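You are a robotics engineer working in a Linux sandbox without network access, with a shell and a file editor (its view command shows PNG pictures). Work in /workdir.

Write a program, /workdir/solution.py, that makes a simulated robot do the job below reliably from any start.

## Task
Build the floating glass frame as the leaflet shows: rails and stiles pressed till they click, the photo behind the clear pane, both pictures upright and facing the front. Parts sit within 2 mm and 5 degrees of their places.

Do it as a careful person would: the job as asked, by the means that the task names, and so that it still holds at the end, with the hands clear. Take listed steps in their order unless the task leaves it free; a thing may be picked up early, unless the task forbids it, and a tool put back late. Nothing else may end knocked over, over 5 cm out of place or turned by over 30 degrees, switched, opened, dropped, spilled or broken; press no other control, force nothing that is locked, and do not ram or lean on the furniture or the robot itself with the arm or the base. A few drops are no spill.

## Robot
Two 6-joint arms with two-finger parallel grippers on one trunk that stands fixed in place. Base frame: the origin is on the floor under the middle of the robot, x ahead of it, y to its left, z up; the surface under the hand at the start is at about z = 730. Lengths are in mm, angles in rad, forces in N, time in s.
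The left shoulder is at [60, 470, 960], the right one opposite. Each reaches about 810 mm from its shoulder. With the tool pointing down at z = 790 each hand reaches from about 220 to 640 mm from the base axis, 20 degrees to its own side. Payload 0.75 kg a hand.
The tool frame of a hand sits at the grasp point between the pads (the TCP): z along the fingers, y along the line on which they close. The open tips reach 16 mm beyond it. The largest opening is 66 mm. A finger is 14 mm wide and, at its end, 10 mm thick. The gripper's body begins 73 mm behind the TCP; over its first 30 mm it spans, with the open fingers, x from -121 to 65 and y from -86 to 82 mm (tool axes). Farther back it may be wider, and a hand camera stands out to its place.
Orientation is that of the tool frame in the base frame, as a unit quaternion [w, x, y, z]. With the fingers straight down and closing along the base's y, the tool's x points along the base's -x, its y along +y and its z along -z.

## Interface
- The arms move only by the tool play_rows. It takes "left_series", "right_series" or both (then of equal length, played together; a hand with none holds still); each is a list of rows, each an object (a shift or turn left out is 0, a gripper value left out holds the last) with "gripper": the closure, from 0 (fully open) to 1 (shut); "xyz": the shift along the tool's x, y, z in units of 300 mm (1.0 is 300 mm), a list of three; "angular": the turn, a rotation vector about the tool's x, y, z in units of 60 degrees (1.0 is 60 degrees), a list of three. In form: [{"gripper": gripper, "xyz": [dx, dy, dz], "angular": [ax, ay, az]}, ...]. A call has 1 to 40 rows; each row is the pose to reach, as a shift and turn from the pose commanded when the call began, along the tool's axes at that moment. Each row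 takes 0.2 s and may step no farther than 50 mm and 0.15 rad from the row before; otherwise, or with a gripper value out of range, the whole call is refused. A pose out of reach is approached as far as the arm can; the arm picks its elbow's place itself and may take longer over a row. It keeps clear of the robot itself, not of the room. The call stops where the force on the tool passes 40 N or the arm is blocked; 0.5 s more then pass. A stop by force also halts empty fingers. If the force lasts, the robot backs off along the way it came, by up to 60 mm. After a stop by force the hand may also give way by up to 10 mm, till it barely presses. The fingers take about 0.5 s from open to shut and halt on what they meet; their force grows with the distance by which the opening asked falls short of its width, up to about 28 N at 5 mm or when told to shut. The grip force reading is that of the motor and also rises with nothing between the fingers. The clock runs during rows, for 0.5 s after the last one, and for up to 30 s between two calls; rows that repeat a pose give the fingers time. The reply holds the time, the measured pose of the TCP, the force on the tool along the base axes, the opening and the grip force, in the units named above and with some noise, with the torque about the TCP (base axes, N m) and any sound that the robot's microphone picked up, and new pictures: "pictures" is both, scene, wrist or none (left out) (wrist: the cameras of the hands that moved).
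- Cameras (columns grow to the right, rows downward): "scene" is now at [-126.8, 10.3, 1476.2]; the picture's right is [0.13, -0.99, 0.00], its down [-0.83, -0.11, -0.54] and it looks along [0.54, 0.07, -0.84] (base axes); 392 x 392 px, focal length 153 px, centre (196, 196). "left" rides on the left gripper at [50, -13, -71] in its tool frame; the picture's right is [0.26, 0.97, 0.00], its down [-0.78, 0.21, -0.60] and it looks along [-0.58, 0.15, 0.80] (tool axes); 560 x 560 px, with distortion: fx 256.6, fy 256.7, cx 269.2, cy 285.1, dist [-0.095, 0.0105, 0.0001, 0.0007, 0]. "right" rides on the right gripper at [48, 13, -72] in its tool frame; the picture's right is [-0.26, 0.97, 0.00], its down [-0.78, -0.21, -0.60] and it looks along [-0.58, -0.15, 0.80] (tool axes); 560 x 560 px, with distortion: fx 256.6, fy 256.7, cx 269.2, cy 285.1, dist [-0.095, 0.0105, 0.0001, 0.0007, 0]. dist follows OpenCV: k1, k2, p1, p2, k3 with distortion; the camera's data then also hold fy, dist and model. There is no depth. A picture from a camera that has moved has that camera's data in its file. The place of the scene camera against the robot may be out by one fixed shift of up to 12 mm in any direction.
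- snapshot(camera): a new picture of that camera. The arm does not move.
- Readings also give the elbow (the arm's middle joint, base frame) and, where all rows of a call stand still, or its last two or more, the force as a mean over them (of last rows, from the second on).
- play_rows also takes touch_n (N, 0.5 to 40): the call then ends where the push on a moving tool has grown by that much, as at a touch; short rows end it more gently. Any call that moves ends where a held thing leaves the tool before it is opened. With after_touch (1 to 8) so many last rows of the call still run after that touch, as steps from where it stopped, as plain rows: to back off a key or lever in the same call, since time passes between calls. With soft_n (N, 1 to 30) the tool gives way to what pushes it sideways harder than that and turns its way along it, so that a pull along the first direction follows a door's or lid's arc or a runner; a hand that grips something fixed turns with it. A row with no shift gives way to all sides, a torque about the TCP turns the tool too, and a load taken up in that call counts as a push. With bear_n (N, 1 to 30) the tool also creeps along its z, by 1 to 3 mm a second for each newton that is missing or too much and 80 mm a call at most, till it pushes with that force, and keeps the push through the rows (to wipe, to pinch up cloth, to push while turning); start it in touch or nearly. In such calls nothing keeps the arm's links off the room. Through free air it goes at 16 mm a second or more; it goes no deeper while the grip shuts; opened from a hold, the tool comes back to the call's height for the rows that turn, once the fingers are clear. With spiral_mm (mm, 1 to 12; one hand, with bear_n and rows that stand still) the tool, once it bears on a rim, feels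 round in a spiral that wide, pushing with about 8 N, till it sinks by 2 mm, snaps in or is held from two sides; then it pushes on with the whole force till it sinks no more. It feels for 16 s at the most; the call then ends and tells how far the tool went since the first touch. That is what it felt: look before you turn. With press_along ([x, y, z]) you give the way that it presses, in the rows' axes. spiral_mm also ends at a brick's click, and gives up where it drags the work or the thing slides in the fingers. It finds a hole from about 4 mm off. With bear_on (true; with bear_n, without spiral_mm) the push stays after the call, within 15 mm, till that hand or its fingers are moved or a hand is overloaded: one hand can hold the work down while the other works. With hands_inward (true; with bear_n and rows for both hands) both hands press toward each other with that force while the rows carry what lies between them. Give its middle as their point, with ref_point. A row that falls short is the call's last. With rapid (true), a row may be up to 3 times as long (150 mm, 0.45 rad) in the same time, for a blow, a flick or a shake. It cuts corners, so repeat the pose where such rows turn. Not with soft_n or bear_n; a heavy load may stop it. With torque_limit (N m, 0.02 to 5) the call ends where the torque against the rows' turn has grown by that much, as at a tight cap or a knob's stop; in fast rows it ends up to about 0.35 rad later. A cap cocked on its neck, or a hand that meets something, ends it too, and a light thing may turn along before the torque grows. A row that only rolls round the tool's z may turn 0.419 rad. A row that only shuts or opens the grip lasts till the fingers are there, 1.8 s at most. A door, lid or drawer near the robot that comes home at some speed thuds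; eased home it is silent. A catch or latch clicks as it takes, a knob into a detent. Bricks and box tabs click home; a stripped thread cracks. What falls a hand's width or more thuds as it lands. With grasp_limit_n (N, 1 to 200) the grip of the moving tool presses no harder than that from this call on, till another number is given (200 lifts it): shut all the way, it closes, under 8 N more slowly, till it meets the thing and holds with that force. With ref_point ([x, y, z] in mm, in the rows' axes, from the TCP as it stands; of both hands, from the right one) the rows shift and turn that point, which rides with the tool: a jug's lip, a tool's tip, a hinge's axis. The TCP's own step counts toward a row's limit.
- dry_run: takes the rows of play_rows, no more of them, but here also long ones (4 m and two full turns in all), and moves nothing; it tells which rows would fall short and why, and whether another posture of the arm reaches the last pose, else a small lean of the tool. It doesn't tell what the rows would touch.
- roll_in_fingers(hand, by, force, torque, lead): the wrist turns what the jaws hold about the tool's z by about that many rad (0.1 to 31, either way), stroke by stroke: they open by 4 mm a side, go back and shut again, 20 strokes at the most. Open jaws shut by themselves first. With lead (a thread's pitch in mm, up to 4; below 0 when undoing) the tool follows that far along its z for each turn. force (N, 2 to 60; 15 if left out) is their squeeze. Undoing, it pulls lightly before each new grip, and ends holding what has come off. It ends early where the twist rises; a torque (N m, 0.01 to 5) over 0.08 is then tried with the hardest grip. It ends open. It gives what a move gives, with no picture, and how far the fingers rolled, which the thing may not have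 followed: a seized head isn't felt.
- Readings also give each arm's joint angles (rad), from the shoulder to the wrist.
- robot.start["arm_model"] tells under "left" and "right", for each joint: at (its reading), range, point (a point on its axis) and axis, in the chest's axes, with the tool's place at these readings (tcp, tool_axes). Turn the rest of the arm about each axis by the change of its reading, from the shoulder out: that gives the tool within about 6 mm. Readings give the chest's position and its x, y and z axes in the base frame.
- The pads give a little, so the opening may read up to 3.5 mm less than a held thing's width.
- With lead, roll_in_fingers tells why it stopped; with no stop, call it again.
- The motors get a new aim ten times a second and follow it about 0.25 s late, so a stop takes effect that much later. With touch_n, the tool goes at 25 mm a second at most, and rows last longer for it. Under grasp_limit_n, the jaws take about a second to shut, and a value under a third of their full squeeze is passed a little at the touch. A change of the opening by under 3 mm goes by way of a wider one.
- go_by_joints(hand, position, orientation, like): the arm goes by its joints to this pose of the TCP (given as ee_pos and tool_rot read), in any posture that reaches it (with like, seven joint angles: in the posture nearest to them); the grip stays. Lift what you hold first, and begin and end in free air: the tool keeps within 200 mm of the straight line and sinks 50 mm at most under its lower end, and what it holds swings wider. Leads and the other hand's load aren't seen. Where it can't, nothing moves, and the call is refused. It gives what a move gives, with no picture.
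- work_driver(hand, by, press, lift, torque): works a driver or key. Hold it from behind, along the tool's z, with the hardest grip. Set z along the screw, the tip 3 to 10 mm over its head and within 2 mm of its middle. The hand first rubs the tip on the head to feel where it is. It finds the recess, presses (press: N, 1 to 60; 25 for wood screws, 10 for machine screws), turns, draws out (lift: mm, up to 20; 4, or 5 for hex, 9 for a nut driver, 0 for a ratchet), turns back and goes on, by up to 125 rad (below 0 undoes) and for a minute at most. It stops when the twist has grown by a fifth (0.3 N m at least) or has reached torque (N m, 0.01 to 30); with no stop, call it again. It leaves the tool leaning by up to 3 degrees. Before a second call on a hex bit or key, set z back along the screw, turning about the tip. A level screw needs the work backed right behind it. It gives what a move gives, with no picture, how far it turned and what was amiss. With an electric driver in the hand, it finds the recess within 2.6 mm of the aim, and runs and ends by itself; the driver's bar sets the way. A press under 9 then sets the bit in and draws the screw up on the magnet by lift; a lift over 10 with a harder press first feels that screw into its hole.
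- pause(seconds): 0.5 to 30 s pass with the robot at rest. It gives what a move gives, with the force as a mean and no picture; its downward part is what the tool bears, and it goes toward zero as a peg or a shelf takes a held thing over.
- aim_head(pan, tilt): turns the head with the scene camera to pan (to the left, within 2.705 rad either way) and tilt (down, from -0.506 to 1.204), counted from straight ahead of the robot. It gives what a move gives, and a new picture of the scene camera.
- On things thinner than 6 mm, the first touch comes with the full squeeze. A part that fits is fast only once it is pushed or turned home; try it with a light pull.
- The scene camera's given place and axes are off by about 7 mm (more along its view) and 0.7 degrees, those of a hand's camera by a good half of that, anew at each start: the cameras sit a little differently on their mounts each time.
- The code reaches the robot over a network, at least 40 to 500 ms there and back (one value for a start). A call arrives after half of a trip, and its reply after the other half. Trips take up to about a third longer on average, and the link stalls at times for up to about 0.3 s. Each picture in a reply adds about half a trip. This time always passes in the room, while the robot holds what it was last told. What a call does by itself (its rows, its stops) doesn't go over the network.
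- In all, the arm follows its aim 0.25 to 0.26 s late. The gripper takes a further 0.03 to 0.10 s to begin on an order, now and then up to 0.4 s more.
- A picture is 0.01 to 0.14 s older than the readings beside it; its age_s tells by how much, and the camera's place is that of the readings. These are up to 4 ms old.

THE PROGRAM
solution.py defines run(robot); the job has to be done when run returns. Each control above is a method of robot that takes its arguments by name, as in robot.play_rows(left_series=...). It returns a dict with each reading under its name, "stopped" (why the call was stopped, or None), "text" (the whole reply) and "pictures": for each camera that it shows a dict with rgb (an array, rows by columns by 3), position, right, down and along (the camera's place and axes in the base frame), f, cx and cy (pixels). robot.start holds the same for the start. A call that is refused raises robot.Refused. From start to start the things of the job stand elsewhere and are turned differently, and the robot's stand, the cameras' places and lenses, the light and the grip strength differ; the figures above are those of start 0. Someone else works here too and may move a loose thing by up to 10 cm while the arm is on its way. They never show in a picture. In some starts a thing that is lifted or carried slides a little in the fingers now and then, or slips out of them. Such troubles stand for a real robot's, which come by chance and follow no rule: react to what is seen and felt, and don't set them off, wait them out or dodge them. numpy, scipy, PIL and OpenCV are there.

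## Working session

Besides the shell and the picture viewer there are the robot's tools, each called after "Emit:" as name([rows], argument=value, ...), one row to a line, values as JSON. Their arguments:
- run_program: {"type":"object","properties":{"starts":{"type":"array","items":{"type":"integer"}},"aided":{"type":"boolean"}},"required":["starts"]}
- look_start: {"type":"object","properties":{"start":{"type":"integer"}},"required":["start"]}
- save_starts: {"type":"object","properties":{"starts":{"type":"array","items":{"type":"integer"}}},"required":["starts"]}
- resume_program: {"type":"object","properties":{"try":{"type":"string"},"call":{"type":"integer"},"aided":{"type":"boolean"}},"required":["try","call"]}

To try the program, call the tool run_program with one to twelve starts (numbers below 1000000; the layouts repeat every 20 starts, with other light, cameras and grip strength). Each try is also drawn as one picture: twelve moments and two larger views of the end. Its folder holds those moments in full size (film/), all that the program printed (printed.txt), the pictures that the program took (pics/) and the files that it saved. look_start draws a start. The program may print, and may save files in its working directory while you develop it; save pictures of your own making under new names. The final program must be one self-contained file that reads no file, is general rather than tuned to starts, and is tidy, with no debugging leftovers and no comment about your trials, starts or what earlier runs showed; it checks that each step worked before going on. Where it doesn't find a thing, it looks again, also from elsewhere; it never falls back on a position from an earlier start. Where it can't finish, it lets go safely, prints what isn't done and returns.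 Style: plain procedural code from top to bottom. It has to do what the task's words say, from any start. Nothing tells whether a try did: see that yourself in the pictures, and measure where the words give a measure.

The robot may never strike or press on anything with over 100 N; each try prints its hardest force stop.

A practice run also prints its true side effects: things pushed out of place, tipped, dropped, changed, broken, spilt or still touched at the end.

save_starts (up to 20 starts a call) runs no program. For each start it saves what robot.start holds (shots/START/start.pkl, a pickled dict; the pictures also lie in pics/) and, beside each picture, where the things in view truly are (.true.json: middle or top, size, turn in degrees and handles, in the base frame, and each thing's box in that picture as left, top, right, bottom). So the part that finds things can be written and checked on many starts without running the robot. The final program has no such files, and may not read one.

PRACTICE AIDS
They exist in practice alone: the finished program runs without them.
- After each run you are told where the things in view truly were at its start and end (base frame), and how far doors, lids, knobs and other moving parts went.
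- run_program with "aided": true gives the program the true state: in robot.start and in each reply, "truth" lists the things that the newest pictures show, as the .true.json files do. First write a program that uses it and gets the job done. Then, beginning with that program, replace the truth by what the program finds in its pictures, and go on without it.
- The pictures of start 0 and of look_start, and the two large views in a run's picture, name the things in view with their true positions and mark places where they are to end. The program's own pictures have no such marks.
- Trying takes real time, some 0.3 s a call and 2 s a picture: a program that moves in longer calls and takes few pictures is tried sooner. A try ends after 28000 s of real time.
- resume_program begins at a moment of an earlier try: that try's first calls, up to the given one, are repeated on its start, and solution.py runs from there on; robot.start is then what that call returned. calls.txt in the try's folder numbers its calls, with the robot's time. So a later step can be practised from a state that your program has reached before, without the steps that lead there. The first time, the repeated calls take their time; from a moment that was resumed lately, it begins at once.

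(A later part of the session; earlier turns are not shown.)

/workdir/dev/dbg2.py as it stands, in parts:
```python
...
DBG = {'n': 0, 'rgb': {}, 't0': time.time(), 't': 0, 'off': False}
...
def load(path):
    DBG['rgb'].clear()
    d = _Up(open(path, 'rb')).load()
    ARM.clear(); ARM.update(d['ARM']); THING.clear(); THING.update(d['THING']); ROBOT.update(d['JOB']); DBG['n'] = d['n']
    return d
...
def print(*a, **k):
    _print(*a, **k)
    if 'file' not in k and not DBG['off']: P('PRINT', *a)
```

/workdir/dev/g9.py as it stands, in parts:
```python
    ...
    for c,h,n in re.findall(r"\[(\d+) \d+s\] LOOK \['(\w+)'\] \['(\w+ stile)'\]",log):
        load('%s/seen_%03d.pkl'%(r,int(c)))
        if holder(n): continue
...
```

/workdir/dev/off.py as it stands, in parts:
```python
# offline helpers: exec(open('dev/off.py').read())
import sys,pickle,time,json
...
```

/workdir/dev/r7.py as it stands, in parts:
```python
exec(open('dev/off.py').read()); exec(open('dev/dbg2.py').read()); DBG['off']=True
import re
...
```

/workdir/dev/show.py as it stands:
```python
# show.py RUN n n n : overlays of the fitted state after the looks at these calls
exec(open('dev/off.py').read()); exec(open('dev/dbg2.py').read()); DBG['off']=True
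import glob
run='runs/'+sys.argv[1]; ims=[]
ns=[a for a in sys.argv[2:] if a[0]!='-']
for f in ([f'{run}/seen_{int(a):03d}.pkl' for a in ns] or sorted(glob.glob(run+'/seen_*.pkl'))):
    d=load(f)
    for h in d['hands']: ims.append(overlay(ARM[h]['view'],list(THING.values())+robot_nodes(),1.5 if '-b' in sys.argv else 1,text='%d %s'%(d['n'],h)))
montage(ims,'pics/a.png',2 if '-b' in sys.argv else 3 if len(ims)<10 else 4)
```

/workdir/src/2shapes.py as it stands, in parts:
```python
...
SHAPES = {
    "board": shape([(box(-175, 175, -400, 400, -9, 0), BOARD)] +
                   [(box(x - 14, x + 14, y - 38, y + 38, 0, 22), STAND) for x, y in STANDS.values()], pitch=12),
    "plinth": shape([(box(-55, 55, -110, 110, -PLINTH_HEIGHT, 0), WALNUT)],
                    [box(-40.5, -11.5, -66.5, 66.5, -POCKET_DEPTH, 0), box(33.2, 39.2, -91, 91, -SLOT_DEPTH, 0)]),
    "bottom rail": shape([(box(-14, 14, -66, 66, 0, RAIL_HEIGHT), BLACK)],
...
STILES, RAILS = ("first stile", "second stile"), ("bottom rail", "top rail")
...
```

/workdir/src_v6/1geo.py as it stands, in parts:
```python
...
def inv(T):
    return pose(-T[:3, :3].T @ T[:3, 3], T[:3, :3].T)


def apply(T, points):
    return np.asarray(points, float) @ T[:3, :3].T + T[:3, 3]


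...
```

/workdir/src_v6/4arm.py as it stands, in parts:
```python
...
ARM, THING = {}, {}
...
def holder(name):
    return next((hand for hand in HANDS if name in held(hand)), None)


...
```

Emit:
run_program(starts=[120,121,122,123,124,125,126,127,128,129,130,131])

```text
start 120: the program ran to its end; ended at 1019 s after 454 calls; force stops 0; side effects: none; picture: runs/033_start120/film.png
truly, at the start (base frame, mm): sunset photo pane middle [443.0, 290.0, 816.0], turned -90.0 degrees; clear cover pane middle [518.0, 350.0, 816.0], turned -90.0 degrees; backdrop picture middle [538.0, -205.0, 850.0], turned -90.0 degrees; mortised bottom rail middle [395.0, 299.0, 751.0], turned -98.0 degrees; grooved stile middle [368.0, -132.0, 753.0], turned -88.0 degrees; grooved stile middle [360.0, -186.0, 753.0], turned -93.0 degrees; nailed top rail middle [412.0, -285.0, 747.0], turned -137.0 degrees; floating frame parts board middle [425.0, 50.0, 745.0], turned -90.0 degrees; weighted plinth middle [475.0, 50.0, 749.0], turned -90.0 degrees
truly, at the end (base frame, mm): sunset photo pane middle [444.0, 52.0, 844.0], turned -90.0 degrees; clear cover pane middle [441.0, 52.0, 844.0], turned 90.0 degrees; backdrop picture middle [505.0, 51.0, 852.0], turned -91.0 degrees; mortised bottom rail middle [443.0, 52.0, 764.0], turned 90.0 degrees; grooved stile middle [442.0, -5.0, 844.0], turned 90.0 degrees; grooved stile middle [443.0, 109.0, 844.0], turned 88.0 degrees; nailed top rail middle [443.0, 52.0, 922.0], turned -91.0 degrees; round foot middle [520.0, -445.0, 739.0], turned -90.0 degrees; finial collar middle [520.0, -525.0, 735.0], turned -90.0 degrees; ball bead middle [520.0, -615.0, 744.0], turned -90.0 degrees
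the bottom rail has slipped out of the fingers; trying again
The bottom rail is in its place.
the first stile has slipped out of the fingers; trying again
The first stile is in its place.
The second stile is in its place.
The photo pane is in its place.
The clear pane is in its place.
The top rail is in its place.
The backdrop is in its place.

start 121: the program ran to its end; ended at 928 s after 394 calls; force stops 0; side effects: none; picture: runs/033_start121/film.png
truly, at the start (base frame, mm): sunset photo pane middle [493.0, 240.0, 816.0], turned -90.0 degrees; clear cover pane middle [568.0, 300.0, 816.0], turned -90.0 degrees; backdrop picture middle [588.0, -255.0, 850.0], turned -90.0 degrees; mortised bottom rail middle [434.0, 259.0, 751.0], turned 66.0 degrees; grooved stile middle [418.0, -182.0, 753.0], turned -88.0 degrees; grooved stile middle [410.0, -236.0, 753.0], turned -93.0 degrees; nailed top rail middle [415.0, -320.0, 747.0], turned -2.0 degrees; floating frame parts board middle [475.0, 0.0, 745.0], turned -90.0 degrees; weighted plinth middle [525.0, 0.0, 749.0], turned -90.0 degrees
truly, at the end (base frame, mm): sunset photo pane middle [500.0, 3.0, 844.0], turned -90.0 degrees; clear cover pane middle [497.0, 3.0, 844.0], turned -90.0 degrees; backdrop picture middle [561.0, 4.0, 852.0], turned -90.0 degrees; mortised bottom rail middle [499.0, 4.0, 764.0], turned -90.0 degrees; grooved stile middle [499.0, -53.0, 844.0], turned 90.0 degrees; grooved stile middle [499.0, 61.0, 844.0], turned 90.0 degrees; nailed top rail middle [499.0, 4.0, 922.0], turned -90.0 degrees; round foot middle [570.0, -495.0, 739.0], turned -90.0 degrees
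The bottom rail is in its place.
The first stile is in its place.
The second stile is in its place.
The photo pane is in its place.
The clear pane is in its place.
The top rail is in its place.
The backdrop is in its place.

start 122: the program ran to its end; ended at 791 s after 375 calls; force stops 0; side effects: none; picture: runs/033_start122/film.png
truly, at the start (base frame, mm): sunset photo pane middle [443.0, 290.0, 816.0], turned -90.0 degrees; clear cover pane middle [518.0, 350.0, 816.0], turned -90.0 degrees; backdrop picture middle [538.0, -205.0, 850.0], turned -90.0 degrees; mortised bottom rail middle [402.0, 293.0, 751.0], turned 96.0 degrees; grooved stile middle [368.0, -132.0, 753.0], turned -88.0 degrees; grooved stile middle [360.0, -186.0, 753.0], turned -93.0 degrees; nailed top rail middle [365.0, -270.0, 747.0], turned -2.0 degrees; floating frame parts board middle [425.0, 50.0, 745.0], turned -90.0 degrees; weighted plinth middle [475.0, 50.0, 749.0], turned -90.0 degrees; round foot middle [520.0, -445.0, 739.0], turned -90.0 degrees; tapered stem middle [610.0, -445.0, 741.0], turned -90.0 degrees
truly, at the end (base frame, mm): sunset photo pane middle [444.0, 53.0, 844.0], turned -91.0 degrees; clear cover pane middle [441.0, 53.0, 844.0], turned 89.0 degrees; backdrop picture middle [505.0, 53.0, 852.0], turned -91.0 degrees; mortised bottom rail middle [443.0, 53.0, 764.0], turned -91.0 degrees; grooved stile middle [443.0, 110.0, 844.0], turned 89.0 degrees; grooved stile middle [442.0, -4.0, 844.0], turned 90.0 degrees; nailed top rail middle [443.0, 53.0, 922.0], turned 89.0 degrees; round foot middle [520.0, -445.0, 739.0], turned -90.0 degrees; finial collar middle [520.0, -525.0, 735.0], turned -90.0 degrees; ball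 bead middle [520.0, -615.0, 744.0], turned -90.0 degrees
The bottom rail is in its place.
the first stile is not where it was; trying again
The first stile is in its place.
The second stile is in its place.
The photo pane is in its place.
The clear pane is in its place.
The top rail is in its place.
The backdrop is in its place.

start 123: the program ran to its end; ended at 842 s after 402 calls; force stops 0; side effects: none; picture: runs/033_start123/film.png
truly, at the start (base frame, mm): sunset photo pane middle [443.0, 290.0, 816.0], turned -90.0 degrees; clear cover pane middle [518.0, 350.0, 816.0], turned -90.0 degrees; backdrop picture middle [538.0, -205.0, 850.0], turned -90.0 degrees; mortised bottom rail middle [335.0, 301.0, 751.0], turned 73.0 degrees; grooved stile middle [368.0, -132.0, 753.0], turned -88.0 degrees; grooved stile middle [360.0, -186.0, 753.0], turned -93.0 degrees; nailed top rail middle [346.0, -259.0, 747.0], turned -177.0 degrees; floating frame parts board middle [425.0, 50.0, 745.0], turned -90.0 degrees; weighted plinth middle [475.0, 50.0, 749.0], turned -90.0 degrees
truly, at the end (base frame, mm): sunset photo pane middle [445.0, 54.0, 844.0], turned -90.0 degrees; clear cover pane middle [442.0, 54.0, 844.0], turned 90.0 degrees; backdrop picture middle [506.0, 54.0, 852.0], turned -90.0 degrees; mortised bottom rail middle [444.0, 54.0, 764.0], turned -90.0 degrees; grooved stile middle [443.0, 111.0, 844.0], turned 87.0 degrees; grooved stile middle [444.0, -3.0, 844.0], turned 91.0 degrees; nailed top rail middle [444.0, 54.0, 922.0], turned -90.0 degrees; round foot middle [520.0, -445.0, 739.0], turned -90.0 degrees; finial collar middle [520.0, -525.0, 735.0], turned -90.0 degrees; ball bead middle [520.0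, -615.0, 744.0], turned -90.0 degrees
The bottom rail is in its place.
The first stile is in its place.
The second stile is in its place.
The photo pane is in its place.
The clear pane is in its place.
The top rail is in its place.
The backdrop is in its place.

start 124: the program ran to its end; ended at 927 s after 376 calls; force stops 0; side effects: none; picture: runs/033_start124/film.png
truly, at the start (base frame, mm): sunset photo pane middle [543.0, 290.0, 816.0], turned -90.0 degrees; clear cover pane middle [618.0, 350.0, 816.0], turned -90.0 degrees; backdrop picture middle [638.0, -205.0, 850.0], turned -90.0 degrees; mortised bottom rail middle [478.0, 288.0, 751.0], turned 103.0 degrees; grooved stile middle [468.0, -132.0, 753.0], turned -88.0 degrees; grooved stile middle [460.0, -186.0, 753.0], turned -93.0 degrees; nailed top rail middle [465.0, -270.0, 747.0], turned -2.0 degrees
truly, at the end (base frame, mm): sunset photo pane middle [544.0, 53.0, 844.0], turned -90.0 degrees; clear cover pane middle [541.0, 54.0, 844.0], turned -90.0 degrees; backdrop picture middle [605.0, 53.0, 852.0], turned -90.0 degrees; mortised bottom rail middle [543.0, 53.0, 764.0], turned 90.0 degrees; grooved stile middle [543.0, 110.0, 844.0], turned 89.0 degrees; grooved stile middle [543.0, -4.0, 844.0], turned 92.0 degrees; nailed top rail middle [543.0, 53.0, 922.0], turned 90.0 degrees
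The bottom rail is in its place.
The first stile is in its place.
The second stile is in its place.
The photo pane is in its place.
The clear pane is in its place.
The top rail is in its place.
The backdrop is in its place.

start 125: the program ran to its end; ended at 832 s after 309 calls; force stops 0; side effects: none; picture: runs/033_start125/film.png
truly, at the start (base frame, mm): sunset photo pane middle [443.0, 290.0, 816.0], turned -90.0 degrees; clear cover pane middle [518.0, 350.0, 816.0], turned -90.0 degrees; backdrop picture middle [538.0, -205.0, 850.0], turned -90.0 degrees; mortised bottom rail middle [359.0, 300.0, 751.0], turned -127.0 degrees; grooved stile middle [368.0, -132.0, 753.0], turned -88.0 degrees; grooved stile middle [360.0, -186.0, 753.0], turned -93.0 degrees; nailed top rail middle [365.0, -270.0, 747.0], turned -2.0 degrees; floating frame parts board middle [425.0, 50.0, 745.0], turned -90.0 degrees; weighted plinth middle [475.0, 50.0, 749.0], turned -90.0 degrees
truly, at the end (base frame, mm): sunset photo pane middle [443.0, 53.0, 844.0], turned -89.0 degrees; clear cover pane middle [440.0, 53.0, 844.0], turned 91.0 degrees; backdrop picture middle [536.0, -204.0, 850.0], turned -90.0 degrees; mortised bottom rail middle [442.0, 53.0, 764.0], turned 91.0 degrees; grooved stile middle [443.0, -4.0, 844.0], turned 94.0 degrees; grooved stile middle [441.0, 110.0, 844.0], turned 90.0 degrees; nailed top rail middle [361.0, -264.0, 747.0], turned -5.0 degrees; round foot middle [520.0, -445.0, 739.0], turned -90.0 degrees; finial collar middle [520.0, -525.0, 735.0], turned -90.0 degrees; ball bead middle [520.0, -615.0, 744.0], turned -90.0 degrees
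The bottom rail is in its place.
The first stile is in its place.
The second stile is in its place.
The photo pane is in its place.
The clear pane is in its place.
the top rail does not show in the fingers; trying again
the top rail does not show in the fingers; trying again
the top rail does not show in the fingers; trying again
the top rail does not show in the fingers; trying again
the top rail does not show in the fingers; trying again
the top rail does not show in the fingers; trying again
the top rail does not show in the fingers; trying again
the top rail does not show in the fingers; trying again
Giving up: the top rail could not be fitted. Not fitted: top rail, backdrop.

start 126: the program ran to its end; ended at 1481 s after 535 calls; force stops 0; side effects: none; picture: runs/033_start126/film.png
truly, at the start (base frame, mm): sunset photo pane middle [493.0, 340.0, 816.0], turned -90.0 degrees; clear cover pane middle [568.0, 400.0, 816.0], turned -90.0 degrees; backdrop picture middle [588.0, -155.0, 850.0], turned -90.0 degrees; mortised bottom rail middle [407.0, 342.0, 751.0], turned 154.0 degrees; grooved stile middle [418.0, -82.0, 753.0], turned -88.0 degrees; grooved stile middle [410.0, -136.0, 753.0], turned -93.0 degrees; nailed top rail middle [415.0, -220.0, 747.0], turned -2.0 degrees; floating frame parts board middle [475.0, 100.0, 745.0], turned -90.0 degrees; weighted plinth middle [525.0, 100.0, 749.0], turned -90.0 degrees
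truly, at the end (base frame, mm): sunset photo pane middle [496.0, 106.0, 844.0], turned -90.0 degrees; clear cover pane middle [493.0, 106.0, 844.0], turned 90.0 degrees; backdrop picture middle [586.0, -153.0, 850.0], turned -90.0 degrees; mortised bottom rail middle [494.0, 106.0, 764.0], turned -90.0 degrees; grooved stile middle [494.0, 49.0, 844.0], turned 90.0 degrees; grooved stile middle [495.0, 163.0, 844.0], turned 87.0 degrees; nailed top rail middle [494.0, 106.0, 923.0], turned -90.0 degrees; round foot middle [570.0, -395.0, 739.0], turned -90.0 degrees; finial collar middle [570.0, -475.0, 735.0], turned -90.0 degrees
The bottom rail is in its place.
The first stile is in its place.
The second stile is in its place.
The photo pane is in its place.
The clear pane is in its place.
the top rail has slipped out of the fingers; trying again
not all rails and stiles are to be found; trying again
not all rails and stiles are to be found; trying again
not all rails and stiles are to be found; trying again
not all rails and stiles are to be found; trying again
not all rails and stiles are to be found; trying again
not all rails and stiles are to be found; trying again
no grip on the top rail leads to its place; trying again
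Giving up: the top rail could not be fitted. Not fitted: top rail, backdrop.

start 127: the program ran to its end; ended at 868 s after 397 calls; force stops 0; side effects: none; picture: runs/033_start127/film.png
truly, at the start (base frame, mm): sunset photo pane middle [443.0, 290.0, 816.0], turned -90.0 degrees; clear cover pane middle [518.0, 350.0, 816.0], turned -90.0 degrees; backdrop picture middle [538.0, -205.0, 850.0], turned -90.0 degrees; mortised bottom rail middle [359.0, 303.0, 751.0], turned -51.0 degrees; grooved stile middle [368.0, -132.0, 753.0], turned -88.0 degrees; grooved stile middle [360.0, -186.0, 753.0], turned -93.0 degrees; nailed top rail middle [365.0, -270.0, 747.0], turned -2.0 degrees; floating frame parts board middle [425.0, 50.0, 745.0], turned -90.0 degrees; weighted plinth middle [475.0, 50.0, 749.0], turned -90.0 degrees
truly, at the end (base frame, mm): sunset photo pane middle [446.0, 51.0, 844.0], turned -90.0 degrees; clear cover pane middle [443.0, 52.0, 844.0], turned 90.0 degrees; backdrop picture middle [507.0, 50.0, 852.0], turned -90.0 degrees; mortised bottom rail middle [445.0, 51.0, 764.0], turned -90.0 degrees; grooved stile middle [444.0, -6.0, 844.0], turned 90.0 degrees; grooved stile middle [445.0, 108.0, 844.0], turned 89.0 degrees; nailed top rail middle [445.0, 51.0, 922.0], turned -90.0 degrees; round foot middle [520.0, -445.0, 739.0], turned -90.0 degrees; finial collar middle [520.0, -525.0, 735.0], turned -90.0 degrees; ball bead middle [520.0, -615.0, 744.0], turned -90.0 degrees
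The bottom rail is in its place.
The first stile is in its place.
The second stile is in its place.
The photo pane is in its place.
The clear pane is in its place.
The top rail is in its place.
The backdrop is in its place.

start 128: the program ran to its end; ended at 746 s after 351 calls; force stops 0; side effects: none; picture: runs/033_start128/film.png
truly, at the start (base frame, mm): sunset photo pane middle [443.0, 390.0, 816.0], turned -90.0 degrees; clear cover pane middle [518.0, 450.0, 816.0], turned -90.0 degrees; backdrop picture middle [538.0, -105.0, 850.0], turned -90.0 degrees; mortised bottom rail middle [317.0, 408.0, 751.0], turned 146.0 degrees; grooved stile middle [368.0, -32.0, 753.0], turned -88.0 degrees; grooved stile middle [360.0, -86.0, 753.0], turned -93.0 degrees; nailed top rail middle [365.0, -170.0, 747.0], turned -2.0 degrees; floating frame parts board middle [425.0, 150.0, 745.0], turned -90.0 degrees; weighted plinth middle [475.0, 150.0, 749.0], turned -90.0 degrees
truly, at the end (base frame, mm): sunset photo pane middle [445.0, 152.0, 844.0], turned -91.0 degrees; clear cover pane middle [442.0, 152.0, 844.0], turned -91.0 degrees; backdrop picture middle [505.0, 151.0, 852.0], turned -91.0 degrees; mortised bottom rail middle [443.0, 152.0, 764.0], turned 89.0 degrees; grooved stile middle [444.0, 209.0, 844.0], turned 89.0 degrees; grooved stile middle [443.0, 95.0, 844.0], turned 88.0 degrees; nailed top rail middle [443.0, 152.0, 922.0], turned 89.0 degrees; finial collar middle [520.0, -425.0, 735.0], turned -90.0 degrees; ball bead middle [520.0, -515.0, 744.0], turned -90.0 degrees; round foot middle [520.0, -345.0, 739.0], turned -90.0 degrees; spacer ring middle [520.0, -595.0, 734.0], turned -90.0 degrees
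The bottom rail is in its place.
The first stile is in its place.
The second stile is in its place.
The photo pane is in its place.
The clear pane is in its place.
The top rail is in its place.
The backdrop is in its place.

start 129: the program ran to its end; ended at 973 s after 401 calls; force stops 0; side effects: none; picture: runs/033_start129/film.png
truly, at the start (base frame, mm): sunset photo pane middle [493.0, 340.0, 816.0], turned -90.0 degrees; clear cover pane middle [568.0, 400.0, 816.0], turned -90.0 degrees; backdrop picture middle [588.0, -155.0, 850.0], turned -90.0 degrees; mortised bottom rail middle [368.0, 353.0, 751.0], turned 150.0 degrees; grooved stile middle [418.0, -82.0, 753.0], turned -88.0 degrees; grooved stile middle [410.0, -136.0, 753.0], turned -93.0 degrees; nailed top rail middle [415.0, -220.0, 747.0], turned -2.0 degrees; floating frame parts board middle [475.0, 100.0, 745.0], turned -90.0 degrees; weighted plinth middle [525.0, 100.0, 749.0], turned -90.0 degrees; round foot middle [570.0, -395.0, 739.0], turned -90.0 degrees
truly, at the end (base frame, mm): sunset photo pane middle [498.0, 101.0, 844.0], turned -90.0 degrees; clear cover pane middle [495.0, 101.0, 844.0], turned 90.0 degrees; backdrop picture middle [559.0, 101.0, 852.0], turned -90.0 degrees; mortised bottom rail middle [497.0, 101.0, 764.0], turned 90.0 degrees; grooved stile middle [497.0, 44.0, 844.0], turned 91.0 degrees; grooved stile middle [497.0, 158.0, 844.0], turned 90.0 degrees; nailed top rail middle [497.0, 101.0, 922.0], turned 90.0 degrees; round foot middle [570.0, -395.0, 739.0], turned -90.0 degrees; finial collar middle [570.0, -475.0, 735.0], turned -90.0 degrees
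The bottom rail is in its place.
the first stile is not where it was; trying again
The first stile is in its place.
The second stile is in its place.
The photo pane is in its place.
The clear pane is in its place.
The top rail is in its place.
The backdrop is in its place.

start 130: the program ran to its end; ended at 933 s after 435 calls; force stops 0; side effects: none; picture: runs/033_start130/film.png
truly, at the start (base frame, mm): sunset photo pane middle [443.0, 240.0, 816.0], turned -90.0 degrees; clear cover pane middle [518.0, 300.0, 816.0], turned -90.0 degrees; backdrop picture middle [538.0, -255.0, 850.0], turned -90.0 degrees; mortised bottom rail middle [346.0, 254.0, 751.0], turned -5.0 degrees; grooved stile middle [368.0, -182.0, 753.0], turned -88.0 degrees; grooved stile middle [360.0, -236.0, 753.0], turned -93.0 degrees; nailed top rail middle [365.0, -320.0, 747.0], turned -2.0 degrees; floating frame parts board middle [425.0, 0.0, 745.0], turned -90.0 degrees; weighted plinth middle [475.0, 0.0, 749.0], turned -90.0 degrees; round foot middle [520.0, -495.0, 739.0], turned -90.0 degrees; tapered stem middle [610.0, -495.0, 741.0], turned -90.0 degrees
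truly, at the end (base frame, mm): sunset photo pane middle [447.0, 3.0, 844.0], turned -91.0 degrees; clear cover pane middle [444.0, 4.0, 844.0], turned -91.0 degrees; backdrop picture middle [508.0, 2.0, 852.0], turned -91.0 degrees; mortised bottom rail middle [446.0, 3.0, 764.0], turned -91.0 degrees; grooved stile middle [445.0, -54.0, 844.0], turned 89.0 degrees; grooved stile middle [446.0, 60.0, 844.0], turned 88.0 degrees; nailed top rail middle [446.0, 3.0, 922.0], turned 89.0 degrees; round foot middle [520.0, -495.0, 739.0], turned -90.0 degrees; finial collar middle [520.0, -575.0, 735.0], turned -90.0 degrees
The bottom rail is in its place.
The first stile is in its place.
the second stile is not where it was; trying again
The second stile is in its place.
The photo pane is in its place.
The clear pane is in its place.
The top rail is in its place.
The backdrop is in its place.

start 131: the program ran to its end; ended at 965 s after 381 calls; force stops 0; side effects: none; picture: runs/033_start131/film.png
truly, at the start (base frame, mm): sunset photo pane middle [443.0, 340.0, 816.0], turned -90.0 degrees; clear cover pane middle [518.0, 400.0, 816.0], turned -90.0 degrees; backdrop picture middle [538.0, -155.0, 850.0], turned -90.0 degrees; mortised bottom rail middle [335.0, 340.0, 751.0], turned -86.0 degrees; grooved stile middle [368.0, -82.0, 753.0], turned -88.0 degrees; grooved stile middle [360.0, -136.0, 753.0], turned -93.0 degrees; nailed top rail middle [365.0, -220.0, 747.0], turned -2.0 degrees; floating frame parts board middle [425.0, 100.0, 745.0], turned -90.0 degrees; weighted plinth middle [475.0, 100.0, 749.0], turned -90.0 degrees
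truly, at the end (base frame, mm): sunset photo pane middle [446.0, 101.0, 844.0], turned -90.0 degrees; clear cover pane middle [443.0, 101.0, 844.0], turned 90.0 degrees; backdrop picture middle [507.0, 102.0, 852.0], turned -90.0 degrees; mortised bottom rail middle [445.0, 101.0, 764.0], turned -90.0 degrees; grooved stile middle [445.0, 44.0, 844.0], turned 92.0 degrees; grooved stile middle [445.0, 158.0, 844.0], turned 89.0 degrees; nailed top rail middle [445.0, 101.0, 922.0], turned -90.0 degrees; round foot middle [520.0, -395.0, 739.0], turned -90.0 degrees; finial collar middle [520.0, -475.0, 735.0], turned -90.0 degrees; ball bead middle [520.0, -565.0, 744.0], turned -90.0 degrees
The bottom rail is in its place.
The first stile is in its place.
The second stile is in its place.
The photo pane is in its place.
The clear pane is in its place.
The top rail is in its place.
The backdrop is in its place.
```

```bash
cd /workdir; n=$(grep "PRINT the top rail does" runs/033_start125/log.txt | head -1 | sed -E 's/^\[([0-9]+).*/\1/'); W=170 ./lg 033_start125 $((n-12)) $((n+4)) 'miss \[|innov' | grep -E "LOOK|PLAN|PRINT|top rail" ; m=$(grep "PRINT the top rail has" runs/033_start126/log.txt | head -1 | sed -E 's/^\[([0-9]+).*/\1/'); W=200 ./lr 033_start126 $((m-16)) $m; python dev/show.py 033_start125 $(ls runs/033_start125 | grep seen_ | sed 's/seen_//; s/.pkl//' | awk -v n=$n '$1>n-10' | head -3)
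```

```text
[261 619s] LOOK ['left', 'right'] ['clear pane'] 6.1s plinth 320/337 board 81/92 photo 310/477 clear 116/212(108/158) backdr 540/542 first 101/136 bottom 30/34 second 203
[261 619s] PRINT The clear pane is in its place.
[261 619s] PLAN top rail right cost 1.0 pad [0. 0. 10.] dir [0. 0.64 -0.77] camx [-0. -0.77 -0.64] stop None 11.0s
[264 644s] LOOK ['right'] ['top rail'] 0.9s board 5/18 backdr 167/167 top ra 53/55(14/14)
[264 644s] top rail moved [0.21 0.94 0.01 0. -0. 0.04] at [-108.67 -323.43 -19.36 -0.01 -0.09 -93.08] sd [0.74 0.82 0.04 0.01 0.01 0.21]
[267 648s] LOOK ['right'] ['top rail'] 0.5s board 3/16 backdr 104/104 top ra 65/93(15/15)
[267 648s] top rail moved [-0.01 -0.28 0.02 0. -0. -0.12] at [-108.95 -323.41 -19.34 -0.01 -0.09 -93.2] sd [0.53 0.61 0.04 0.01 0.01 0.17]
[271 654s] LOOK ['right'] ['top rail'] 3.7s plinth 1/1 board 6/11 backdr 120/120 top ra 24/61(12/21)
[271 654s] top rail moved [0. 0. 0. 0. 0. 0.] at [-107.54 -320.9 15.73 0.32 -0.28 -92.87] sd [1.5 1.5 1.5 2. 2. 2.]
[271 654s] LOOK ['right'] ['top rail'] 2.7s plinth 1/1 board 4/4 backdr 107/107 top ra 5/17(5/17)
[271 654s] top rail moved [0. 0. 0. 0. 0. 0.] at [-111.55 -320.96 15.35 -20.42 20.86 -91.22] sd [2. 2. 2. 2. 2. 2.]
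[271 654s] PRINT the top rail does not show in the fingers; trying again
[275 673s] LOOK ['right'] ['top rail'] 3.3s board 7/14 backdr 120/120 top ra 25/62(12/21)
[275 673s] top rail moved [0. 0. 0. 0. 0. 0.] at [-111.07 -326.79 14.11 -1.1 -0.21 -93.19] sd [1.5 1.5 1.5 2. 2. 2.]
[275 673s] LOOK ['right'] ['top rail'] 2.8s board 6/6 backdr 108/108 top ra 5/15(5/15)
[275 673s] top rail moved [0. 0. 0. 0. 0. 0.] at [-111.58 -326.92 13.4 -20.66 22.88 -92.19] sd [2. 2. 2. 2. 2. 2.]
[275 673s] PRINT the top rail does not show in the fingers; trying again
[317] l 3 F 7.8 -3.7 0.8 [318] l 3 F -2.6 2.4 -1.3 [319] l 3 F -0.9 0.7 -0.2 [320] l 4 F 1.0 -1.2 0.3 [321] l 3 F -4.9 2.4 -1.9  HOVER 7 moves low [1.6 -0.2 16.5] high [1.7 -0.2 17.8]
 R low [1.3 -0.1 14.8] z [15.9 17.6 18.7] rot [1.4 10.3 -0.1] p 525.5 99.8
[324] l 4 F 3.9 -2.4 -1.2 [325] l 4 F 3.7 -2.6 -1.6 [326] l 4 F 3.9 -1.7 0.6 [327] l 3 F 1.6 -0.4 0.0 [328] l 3 F 1.1 -0.7 -0.5  HOVER 5 moves low [2. 0. 13.9] high [2.3 0. 15.]
 R low [1.5 0.3 12.6] z [13.6 14.9 15.9] rot [1.2 10. -0.2] p 525.5 99.8
 HOVER 0 moves low [1.5 0.3 12.6] high [2.3 0.3 15.9]
[331] l 5 F 1.1 -0.9 1.9  FOOT low [-0.3 0.7 6.9] high [0.4 0.7 8.5]
[332] l 14 F -2.4 1.4 -1.9 stopped in row 6 (left hand): the held thing left the tool; the commanded pose is now the measured one ['stopped in row 6 (left hand)[333] l 1 F 0.2 0.1 0.3  PRINT the top r
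```

View /workdir/pics/a.png

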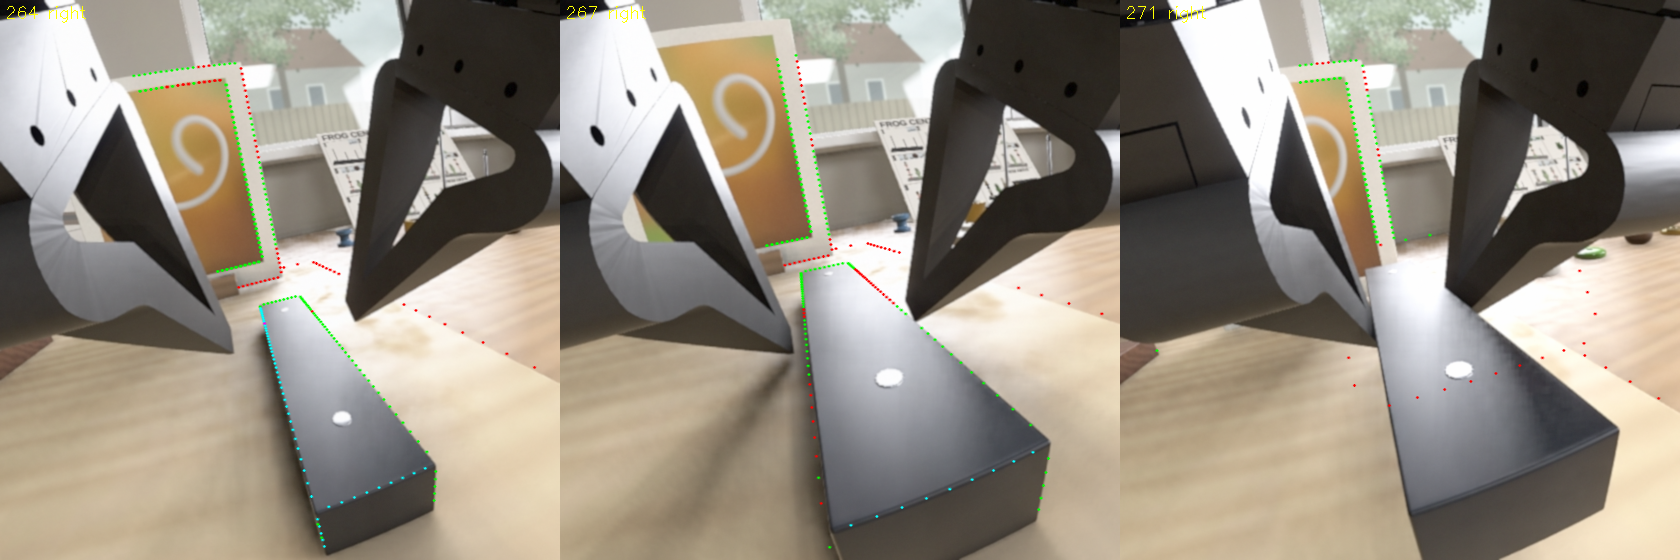

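```bash
cd /workdir && W=420 ./lg 033_start126 331 333 'innov'; grep "PLAN top" runs/033_start126/log.txt | sed 's/  */ /g' | cut -c1-150; grep -c "left the tool" runs/02[4-7]*/log.txt runs/03[23]*/log.txt | grep -v ":0" | tr '\n' ' '; python dev/show.py 033_start126 330 $(ls runs/033_start126 | grep seen_ | sed 's/seen_//; s/.pkl//' | awk '$1>333' | head -1)
```

```text
[331 757s] l 5 at [506. 111.55 952.55] F [1.1, -0.9, 1.9] op 26.5 
[331 757s] FOOT low [-0.3 0.7 6.9] high [0.4 0.7 8.5]
[332 759s] l 14 at [503.5 110.7 952.66] F [-2.4, 1.4, -1.9] op 0.1 stopped in row 6 (left hand): the held thing left the tool; the commanded pose is now the measured one ['stopped in row 6 (left hand): the held thing left the tool; the commanded pose is now the measured one'] 
[333 760s] l 1 at [503.5 110.7 952.66] F [0.2, 0.1, 0.3] op 31.0 
[333 760s] PRINT the top rail has slipped out of the fingers; trying again
[278 614s] PLAN top rail right cost 0.0 pad [ 0. 0. 10.] dir [ 0. 0. -1.] camx [-0. 1. 0.] stop [-186.05 -125.05 -19.81 0. 0.03 176.77] 10.8s
[296 664s] PLAN top rail left cost 0.6 pad [ 0. 0. 10.] dir [ 0. 0.37 -0.93] camx [-0. 0.93 0.37] stop None 3.8s
runs/025_start63/log.txt:1 runs/025_start70/log.txt:3 runs/025_start71/log.txt:4 runs/026_start70/log.txt:1 runs/026_start95/log.txt:1 runs/027_start100/log.txt:1 runs/027_start102/log.txt:1 runs/027_start108/log.txt:2 runs/027_start116/log.txt:2 runs/033_start120/log.txt:2 runs/033_start126/log.txt:1 
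```

View /workdir/pics/a.png

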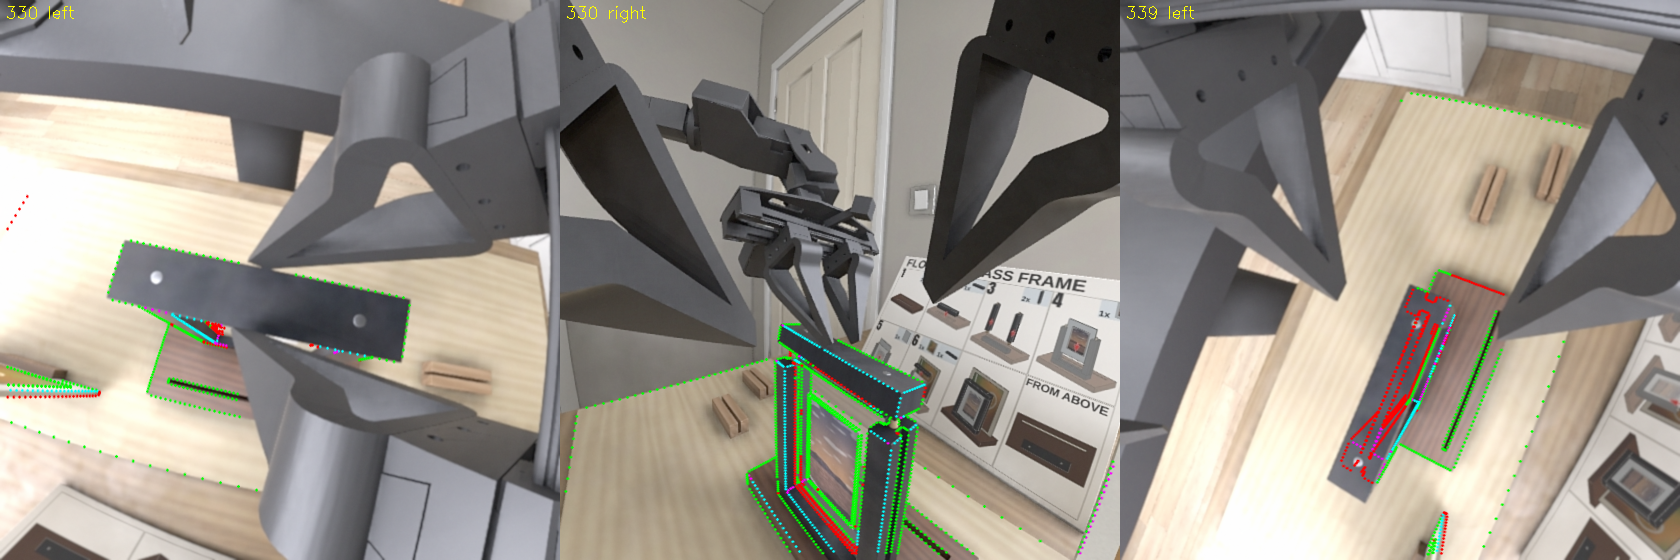

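```bash
cd /workdir && cat > dev/r8.py <<'E'
exec(open('dev/off.py').read()); exec(open('dev/dbg2.py').read()); DBG['off']=True
import re,glob,collections
D=collections.defaultdict(list)
for r in sorted(glob.glob('runs/027*')+glob.glob('runs/033*')):
    L=open(r+'/log.txt').read()
    for n,name in re.findall(r'\[(\d+) \d+s\] RESULT carry_over (\w+ \w+|backdrop) ',L):
        name=name.replace(' None','')
        try: load(r+'/seen_%03d.pkl'%int(n))
        except Exception as e: continue
        t=THING[name]; tip=apply(inv(t['T']),[4,0,16]); b=SHAPES[name]['bulk'][0]
        d=min(np.minimum(tip-b[0],b[7]-tip)[np.abs(t['T'][1,:3])<.7] if 0 else [(b[7]-tip)[2]] if name not in STILES else [14+np.sign(t['T'][2,0])*tip[0]])
        D[name].append((round(d,1),r[-3:]))
for k,v in D.items(): print(k,len(v),sorted(v)[:6],np.median([x[0] for x in v]))
load('runs/033_start126/seen_330.pkl')
for f in sorted(glob.glob('runs/033_start126/seen_*.pkl')):
    n=int(f[-7:-4])
    if 296<n<331: load(f); print(n,apply(inv(THING['top rail']['T']),[4,0,16]) if holder('top rail') else '')
E
python dev/r8.py | sed 's/np.float64//g'
```

```text
bottom rail 24 [((7.6), '130'), ((10.1), '106'), ((10.7), '125'), ((11.4), '121'), ((11.6), '113'), ((11.7), '131')] 12.6
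first stile 23 [((14.1), '102'), ((17.3), '116'), ((17.8), '107'), ((18.3), '100'), ((18.4), '112'), ((18.5), '121')] 19.4
second stile 23 [((17.0), '102'), ((17.8), '107'), ((18.1), '118'), ((18.1), '126'), ((18.3), '100'), ((18.4), '112')] 19.3
photo pane 23 [((0.2), '109'), ((7.5), '113'), ((8.5), '100'), ((8.6), '124'), ((9.6), '121'), ((11.6), '112')] 17.3
clear pane 23 [((-2.0), '105'), ((-0.5), '100'), ((4.7), '123'), ((4.9), '102'), ((5.4), '106'), ((5.5), '109')] 9.7
top rail 22 [((-5.4), '126'), ((7.8), '109'), ((9.3), '113'), ((9.6), '105'), ((9.6), '121'), ((9.7), '124')] 11.2
backdrop 21 [((12.7), '112'), ((13.6), '131'), ((14.2), '128'), ((14.3), '121'), ((14.9), '102'), ((15.5), '100')] 17.1
300 
303 
306 [-0.26  3.87 15.66]
311 [-0.28  1.91 21.38]
314 [-0.22  2.18 21.49]
323 [-0.15  2.12 21.73]
330 [-0.2   2.05 21.97]
```

```bash
cd /workdir && W=170 ./lg 033_start126 300 311 'miss \[|BEGIN|CHECK' | cut -c1-150; python dev/show.py 033_start126 303 306 311
```

```text
[300 685s] LOOK ['left'] ['top rail'] 0.4s top ra 85/85(18/18)
[300 685s] innov l [-0.14 0.18 1.43 0.02 -0.06 0.2] sd [0.53 1.15 0.3 0.24 0.18 0.3]
[300 685s] top rail moved [0.48 -0.08 0. -0. 0. -0.14] at [-185.15 -124.94 -19.8 0. 0.03 176.43] sd [1.27 0.74 0.02 0. 0. 0.28]
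[301 687s] l 4 at [337.21 -3.03 779.88] F [1.1, -1.2, 0.8] op 46.5 
[302 689s] l 6 at [336.32 -13.18 758.22] F [-2.6, 4.0, 1.1] op 46.5 
[303 689s] LOOK ['left'] ['top rail'] 0.4s top ra 98/98(18/18)
[303 689s] innov l [-0.03 0.09 0.31 -0.03 0.03 -0.07] sd [0.48 0.89 0.21 0.21 0.16 0.25]
[303 689s] top rail moved [0.12 -0.12 0. -0. 0. 0.01] at [-185.26 -124.82 -19.8 0. 0.03 176.44] sd [0.9 0.57 0.02 0. 0. 0.22]
[304 691s] l 1 at [336.12 -13.56 758.02] F [-3.3, 4.2, 0.4] op 26.9 
[305 693s] l 8 at [333.46 -12.47 787.28] F [3.9, -5.0, -1.8] op 26.5 
[306 693s] LOOK ['left'] ['top rail'] 0.4s board 1/1 top ra 81/81(18/18)
[306 693s] innov l [0.02 0.12 0.02 -0.02 -0. -0.03] sd [0.89 0.74 0.57 0.2 0.21 0.24]
[306 693s] top rail moved [0.43 -0.43 -9.85 -1.78 0.98 0.07] at [-188.67 -123.3 -0.42 -1.08 -2.87 176.21] sd [0.23 0.28 0.17 0.62 0.85 0.12]
[307 698s] l 16 at [508.01 106.39 975.53] F [4.0, -2.4, 2.4] op 26.5 
[308 700s] r 1 at [298.34 -423.32 1094.24] F [0.2, -0.9, 0.7] op 65.6 
[309 714s] r 18 at [432.74 27.62 1014.86] F [-2.0, -4.2, -1.8] op 65.6 
[311 714s] LOOK ['left', 'right'] ['top rail'] 2.7s plinth 219/220 board 79/79 photo 449/475 clear 108/161 backdr 45/45 bottom 35/88 first 96/139 seco
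[311 714s] innov l [-0.72 -0.57 -1.77 -0.21 0.32 -0.17] sd [0.64 0.55 0.37 0.1 0.08 0.15]
[311 714s] innov r [-0.03 -0.29 -0.58 0.04 -0.15 0.1] sd [0.47 0.6 0.5 0.11 0.07 0.11]
[311 714s] clear pane moved [-1.06 0.34 -0.24 0. 0.15 -0.22] at [-26.29 -0.1 11.79 -0.27 0.34 179.7] sd [0.42 0.33 0.31 0.13 0.19 0.15]
[311 714s] top rail moved [-0.94 -1.36 -1.4 -4.16 0.29 0.88] at [-21.44 3.65 187.09 -16.54 5.65 -178.51] sd [0.17 0.19 0.27 0.17 0.62 0.11]
[311 714s] LOOK ['left', 'right'] ['top rail'] 1.3s plinth 221/222 board 79/79 photo 499/591 clear 88/116 backdr 42/42 bottom 36/66 first 96/137 secon
[311 714s] innov l [0.45 0.48 1.61 0.21 -0.22 -0.03] sd [0.38 0.33 0.23 0.06 0.06 0.09]
[311 714s] innov r [-0.51 -0.06 0.25 0.01 0.06 0.05] sd [0.3 0.36 0.33 0.07 0.05 0.07]
[311 714s] top rail moved [0.03 -0.13 0.16 0.1 -0.2 -0.01] at [-24.04 2.57 182.37 17.63 -14.13 177.91] sd [0.13 0.1 0.13 0.14 0.44 0.09]
[311 714s] REL top rail low [0.4 3.3 18.9] z [20.1 36.6 37.8] rot [9.1 11.3 -0.7] plinth [525.6 99.7]
[311 714s] RESULT carry_over top rail None
```

View /workdir/pics/a.png

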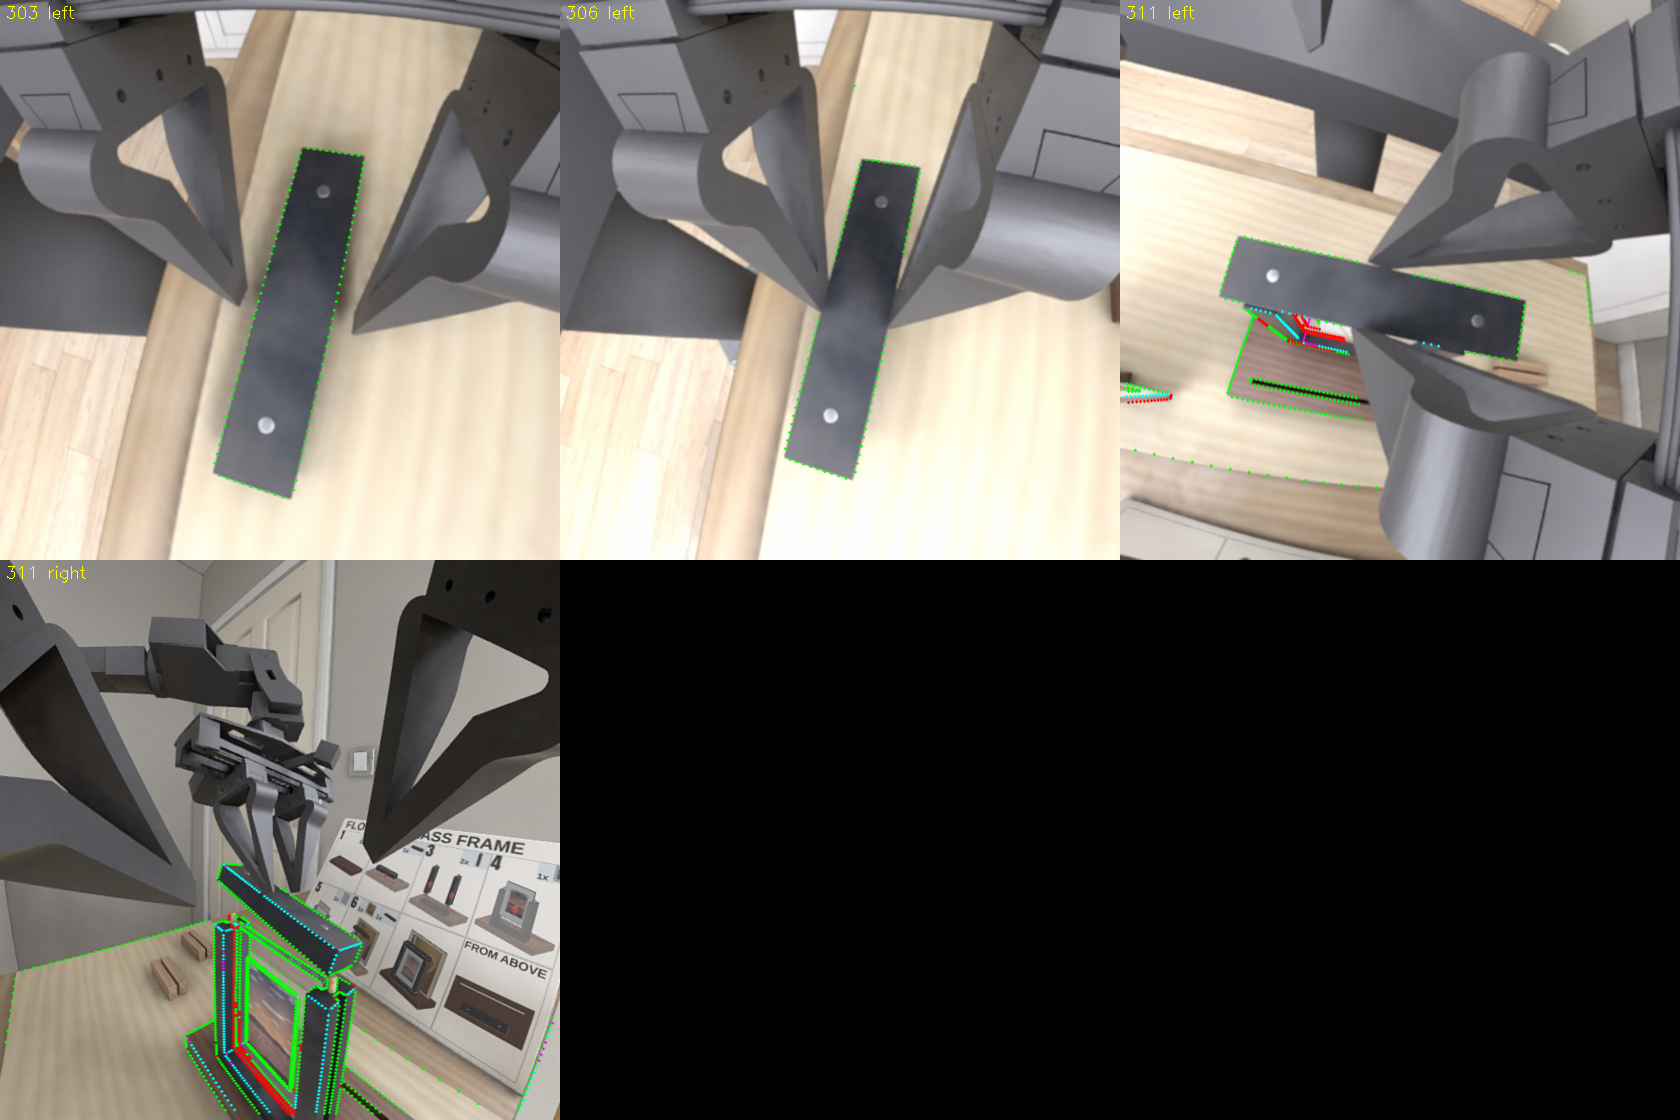

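```bash
cd /workdir && cat runs/0{2,3}*/printed.txt | grep -o "the [a-z ]* has slipped" | sort | uniq -c; cat > dev/r9.py <<'E'
exec(open('dev/off.py').read()); exec(open('dev/dbg2.py').read()); DBG['off']=True
import re,glob,collections
class _Up(pickle.Unpickler):
    def persistent_load(self,p): return SHAPES[p[1]] if p[0]=='s' else None
for r in sorted(glob.glob('runs/027*')+glob.glob('runs/033*')+glob.glob('runs/026*')):
    seq=collections.defaultdict(list)
    for f in sorted(glob.glob(r+'/seen_*.pkl')):
        try: load(f)
        except Exception: continue
        for name in THING:
            if holder(name) and name not in STILES:
                t=THING[name]; seq[name].append((DBG['n'],round(SHAPES[name]['bulk'][0][7,2]-apply(inv(t['T']),[4,0,16])[2])))
    for name,v in seq.items():
        if min(d for _,d in v)<4.5: print(r[-12:],name,' '.join('%d:%d'%x for x in v[:9]))
E
python dev/r9.py
```

```text
      1 the backdrop has slipped
      5 the bottom rail has slipped
      1 the clear pane has slipped
      5 the first stile has slipped
      3 the photo pane has slipped
      5 the top rail has slipped
/026_start70 top rail 386:11 406:10 411:5 414:4 423:4 428:4 433:4 437:4 440:4
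/026_start83 clear pane 259:8 264:10 267:11 272:12 276:11 279:11 283:11 286:11 290:11
/026_start95 clear pane 296:8 300:9 303:9 308:10 312:9 315:10 323:9 330:9 334:10
027_start100 clear pane 249:7 254:-1 257:-1 261:-2 266:1 270:5 273:6 278:6 281:9
027_start102 clear pane 247:6 254:5 257:5 260:5 265:4 268:4 275:3 281:4 285:6
027_start105 clear pane 235:0 241:-2 244:-2 248:-2 251:-2 261:-4 266:-3 269:-2 272:-3
027_start106 clear pane 236:6 242:5 245:5 248:4 253:4 256:4 262:4 268:4 273:5
027_start109 photo pane 151:-1 157:0 160:0 163:0 168:0 171:0 177:0 184:1 191:0
027_start109 clear pane 208:6 214:5 217:6 220:6 225:5 228:2 240:1 247:1 252:1
027_start112 clear pane 234:7 240:8 243:8 247:8 256:8 265:6 268:6 276:6 282:6
033_start123 clear pane 210:6 216:5 219:4 222:4 226:4 230:3 233:4 237:4 241:3
033_start126 top rail 288:12 290:12 306:0 311:-5 314:-5 323:-6 330:-6
```

```bash
cd /workdir && for f in $(grep -l -E "(pane|backdrop) has slipped" runs/0{2,3}*/printed.txt); do d=$(dirname $f); echo $d; grep -A3 -E "(pane|backdrop) has slipped" $f | cut -c1-110 | tr '\n' '|'; echo; grep -B4 -E "PRINT.*(pane|backdrop) has slipped" $d/log.txt | grep -v "miss \[" | sed 's/  */ /g' | cut -c1-190 | grep -E "left the|thud" ; done
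```

```text
runs/021_start26
the photo pane has slipped out of the fingers; trying again|the photo pane is not where it was; trying again|the photo pane is not where it was; trying again|the photo pane is not where it was; trying again|
[257 527s] l 20 at [ 503.54 319.81 1051.68] F [0.2, 0.5, 1.5] op 0.0 stopped in row 8 (left hand): the held thing left the tool; the commanded pose is now the measured one ['stopped in row 8
runs/023_start50
the photo pane has slipped out of the fingers; trying again|The photo pane is in its place.|the clear pane has slipped out of the fingers; trying again|the clear pane does not go into its seat; trying again|the clear pane does not go into its seat; trying again|for from now on|
[213 507s] l 8 at [445.11 229.44 920.91] F [1.2, -0.5, 0.4] op 0.0 stopped in row 8 (left hand): the held thing left the tool; the commanded pose is now the measured one ['stopped in row 8 (
[319 680s] l 8 at [519.53 290.37 930.14] F [-4.2, 3.0, -1.3] op 0.2 stopped in row 8 (left hand): the held thing left the tool; the commanded pose is now the measured one ['stopped in row 8 
runs/026_start95
the photo pane has slipped out of the fingers; trying again|The photo pane is in its place.|The clear pane is in its place.|The top rail is in its place.|
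[187 579s] l 8 at [432.75 215.56 921.49] F [-0.4, -1.3, 0.1] op 0.0 stopped in row 8 (left hand): the held thing left the tool; the commanded pose is now the measured one ['stopped in row 8 
runs/030_start106
the backdrop has slipped out of the fingers; trying again|l 1 full 10.2 -1.8(-3.2) 0.4(0.1) 2.6(2.0) -> 6.7|l -1 full 9.6 -2.5(-2.9) 9.7(2.7) -> 6.3|l 1 full 9.8 -0.0(-1.4) 2.5(2.1) 3.6(3.0) -> 3.6|
[15 77s] r 8 at [ 594.95 -194.88 985.1 ] F [0.0, -0.5, -0.2] op 0.0 stopped in row 8 (right hand): the held thing left the tool; the commanded pose is now the measured one ['stopped in row 8
```

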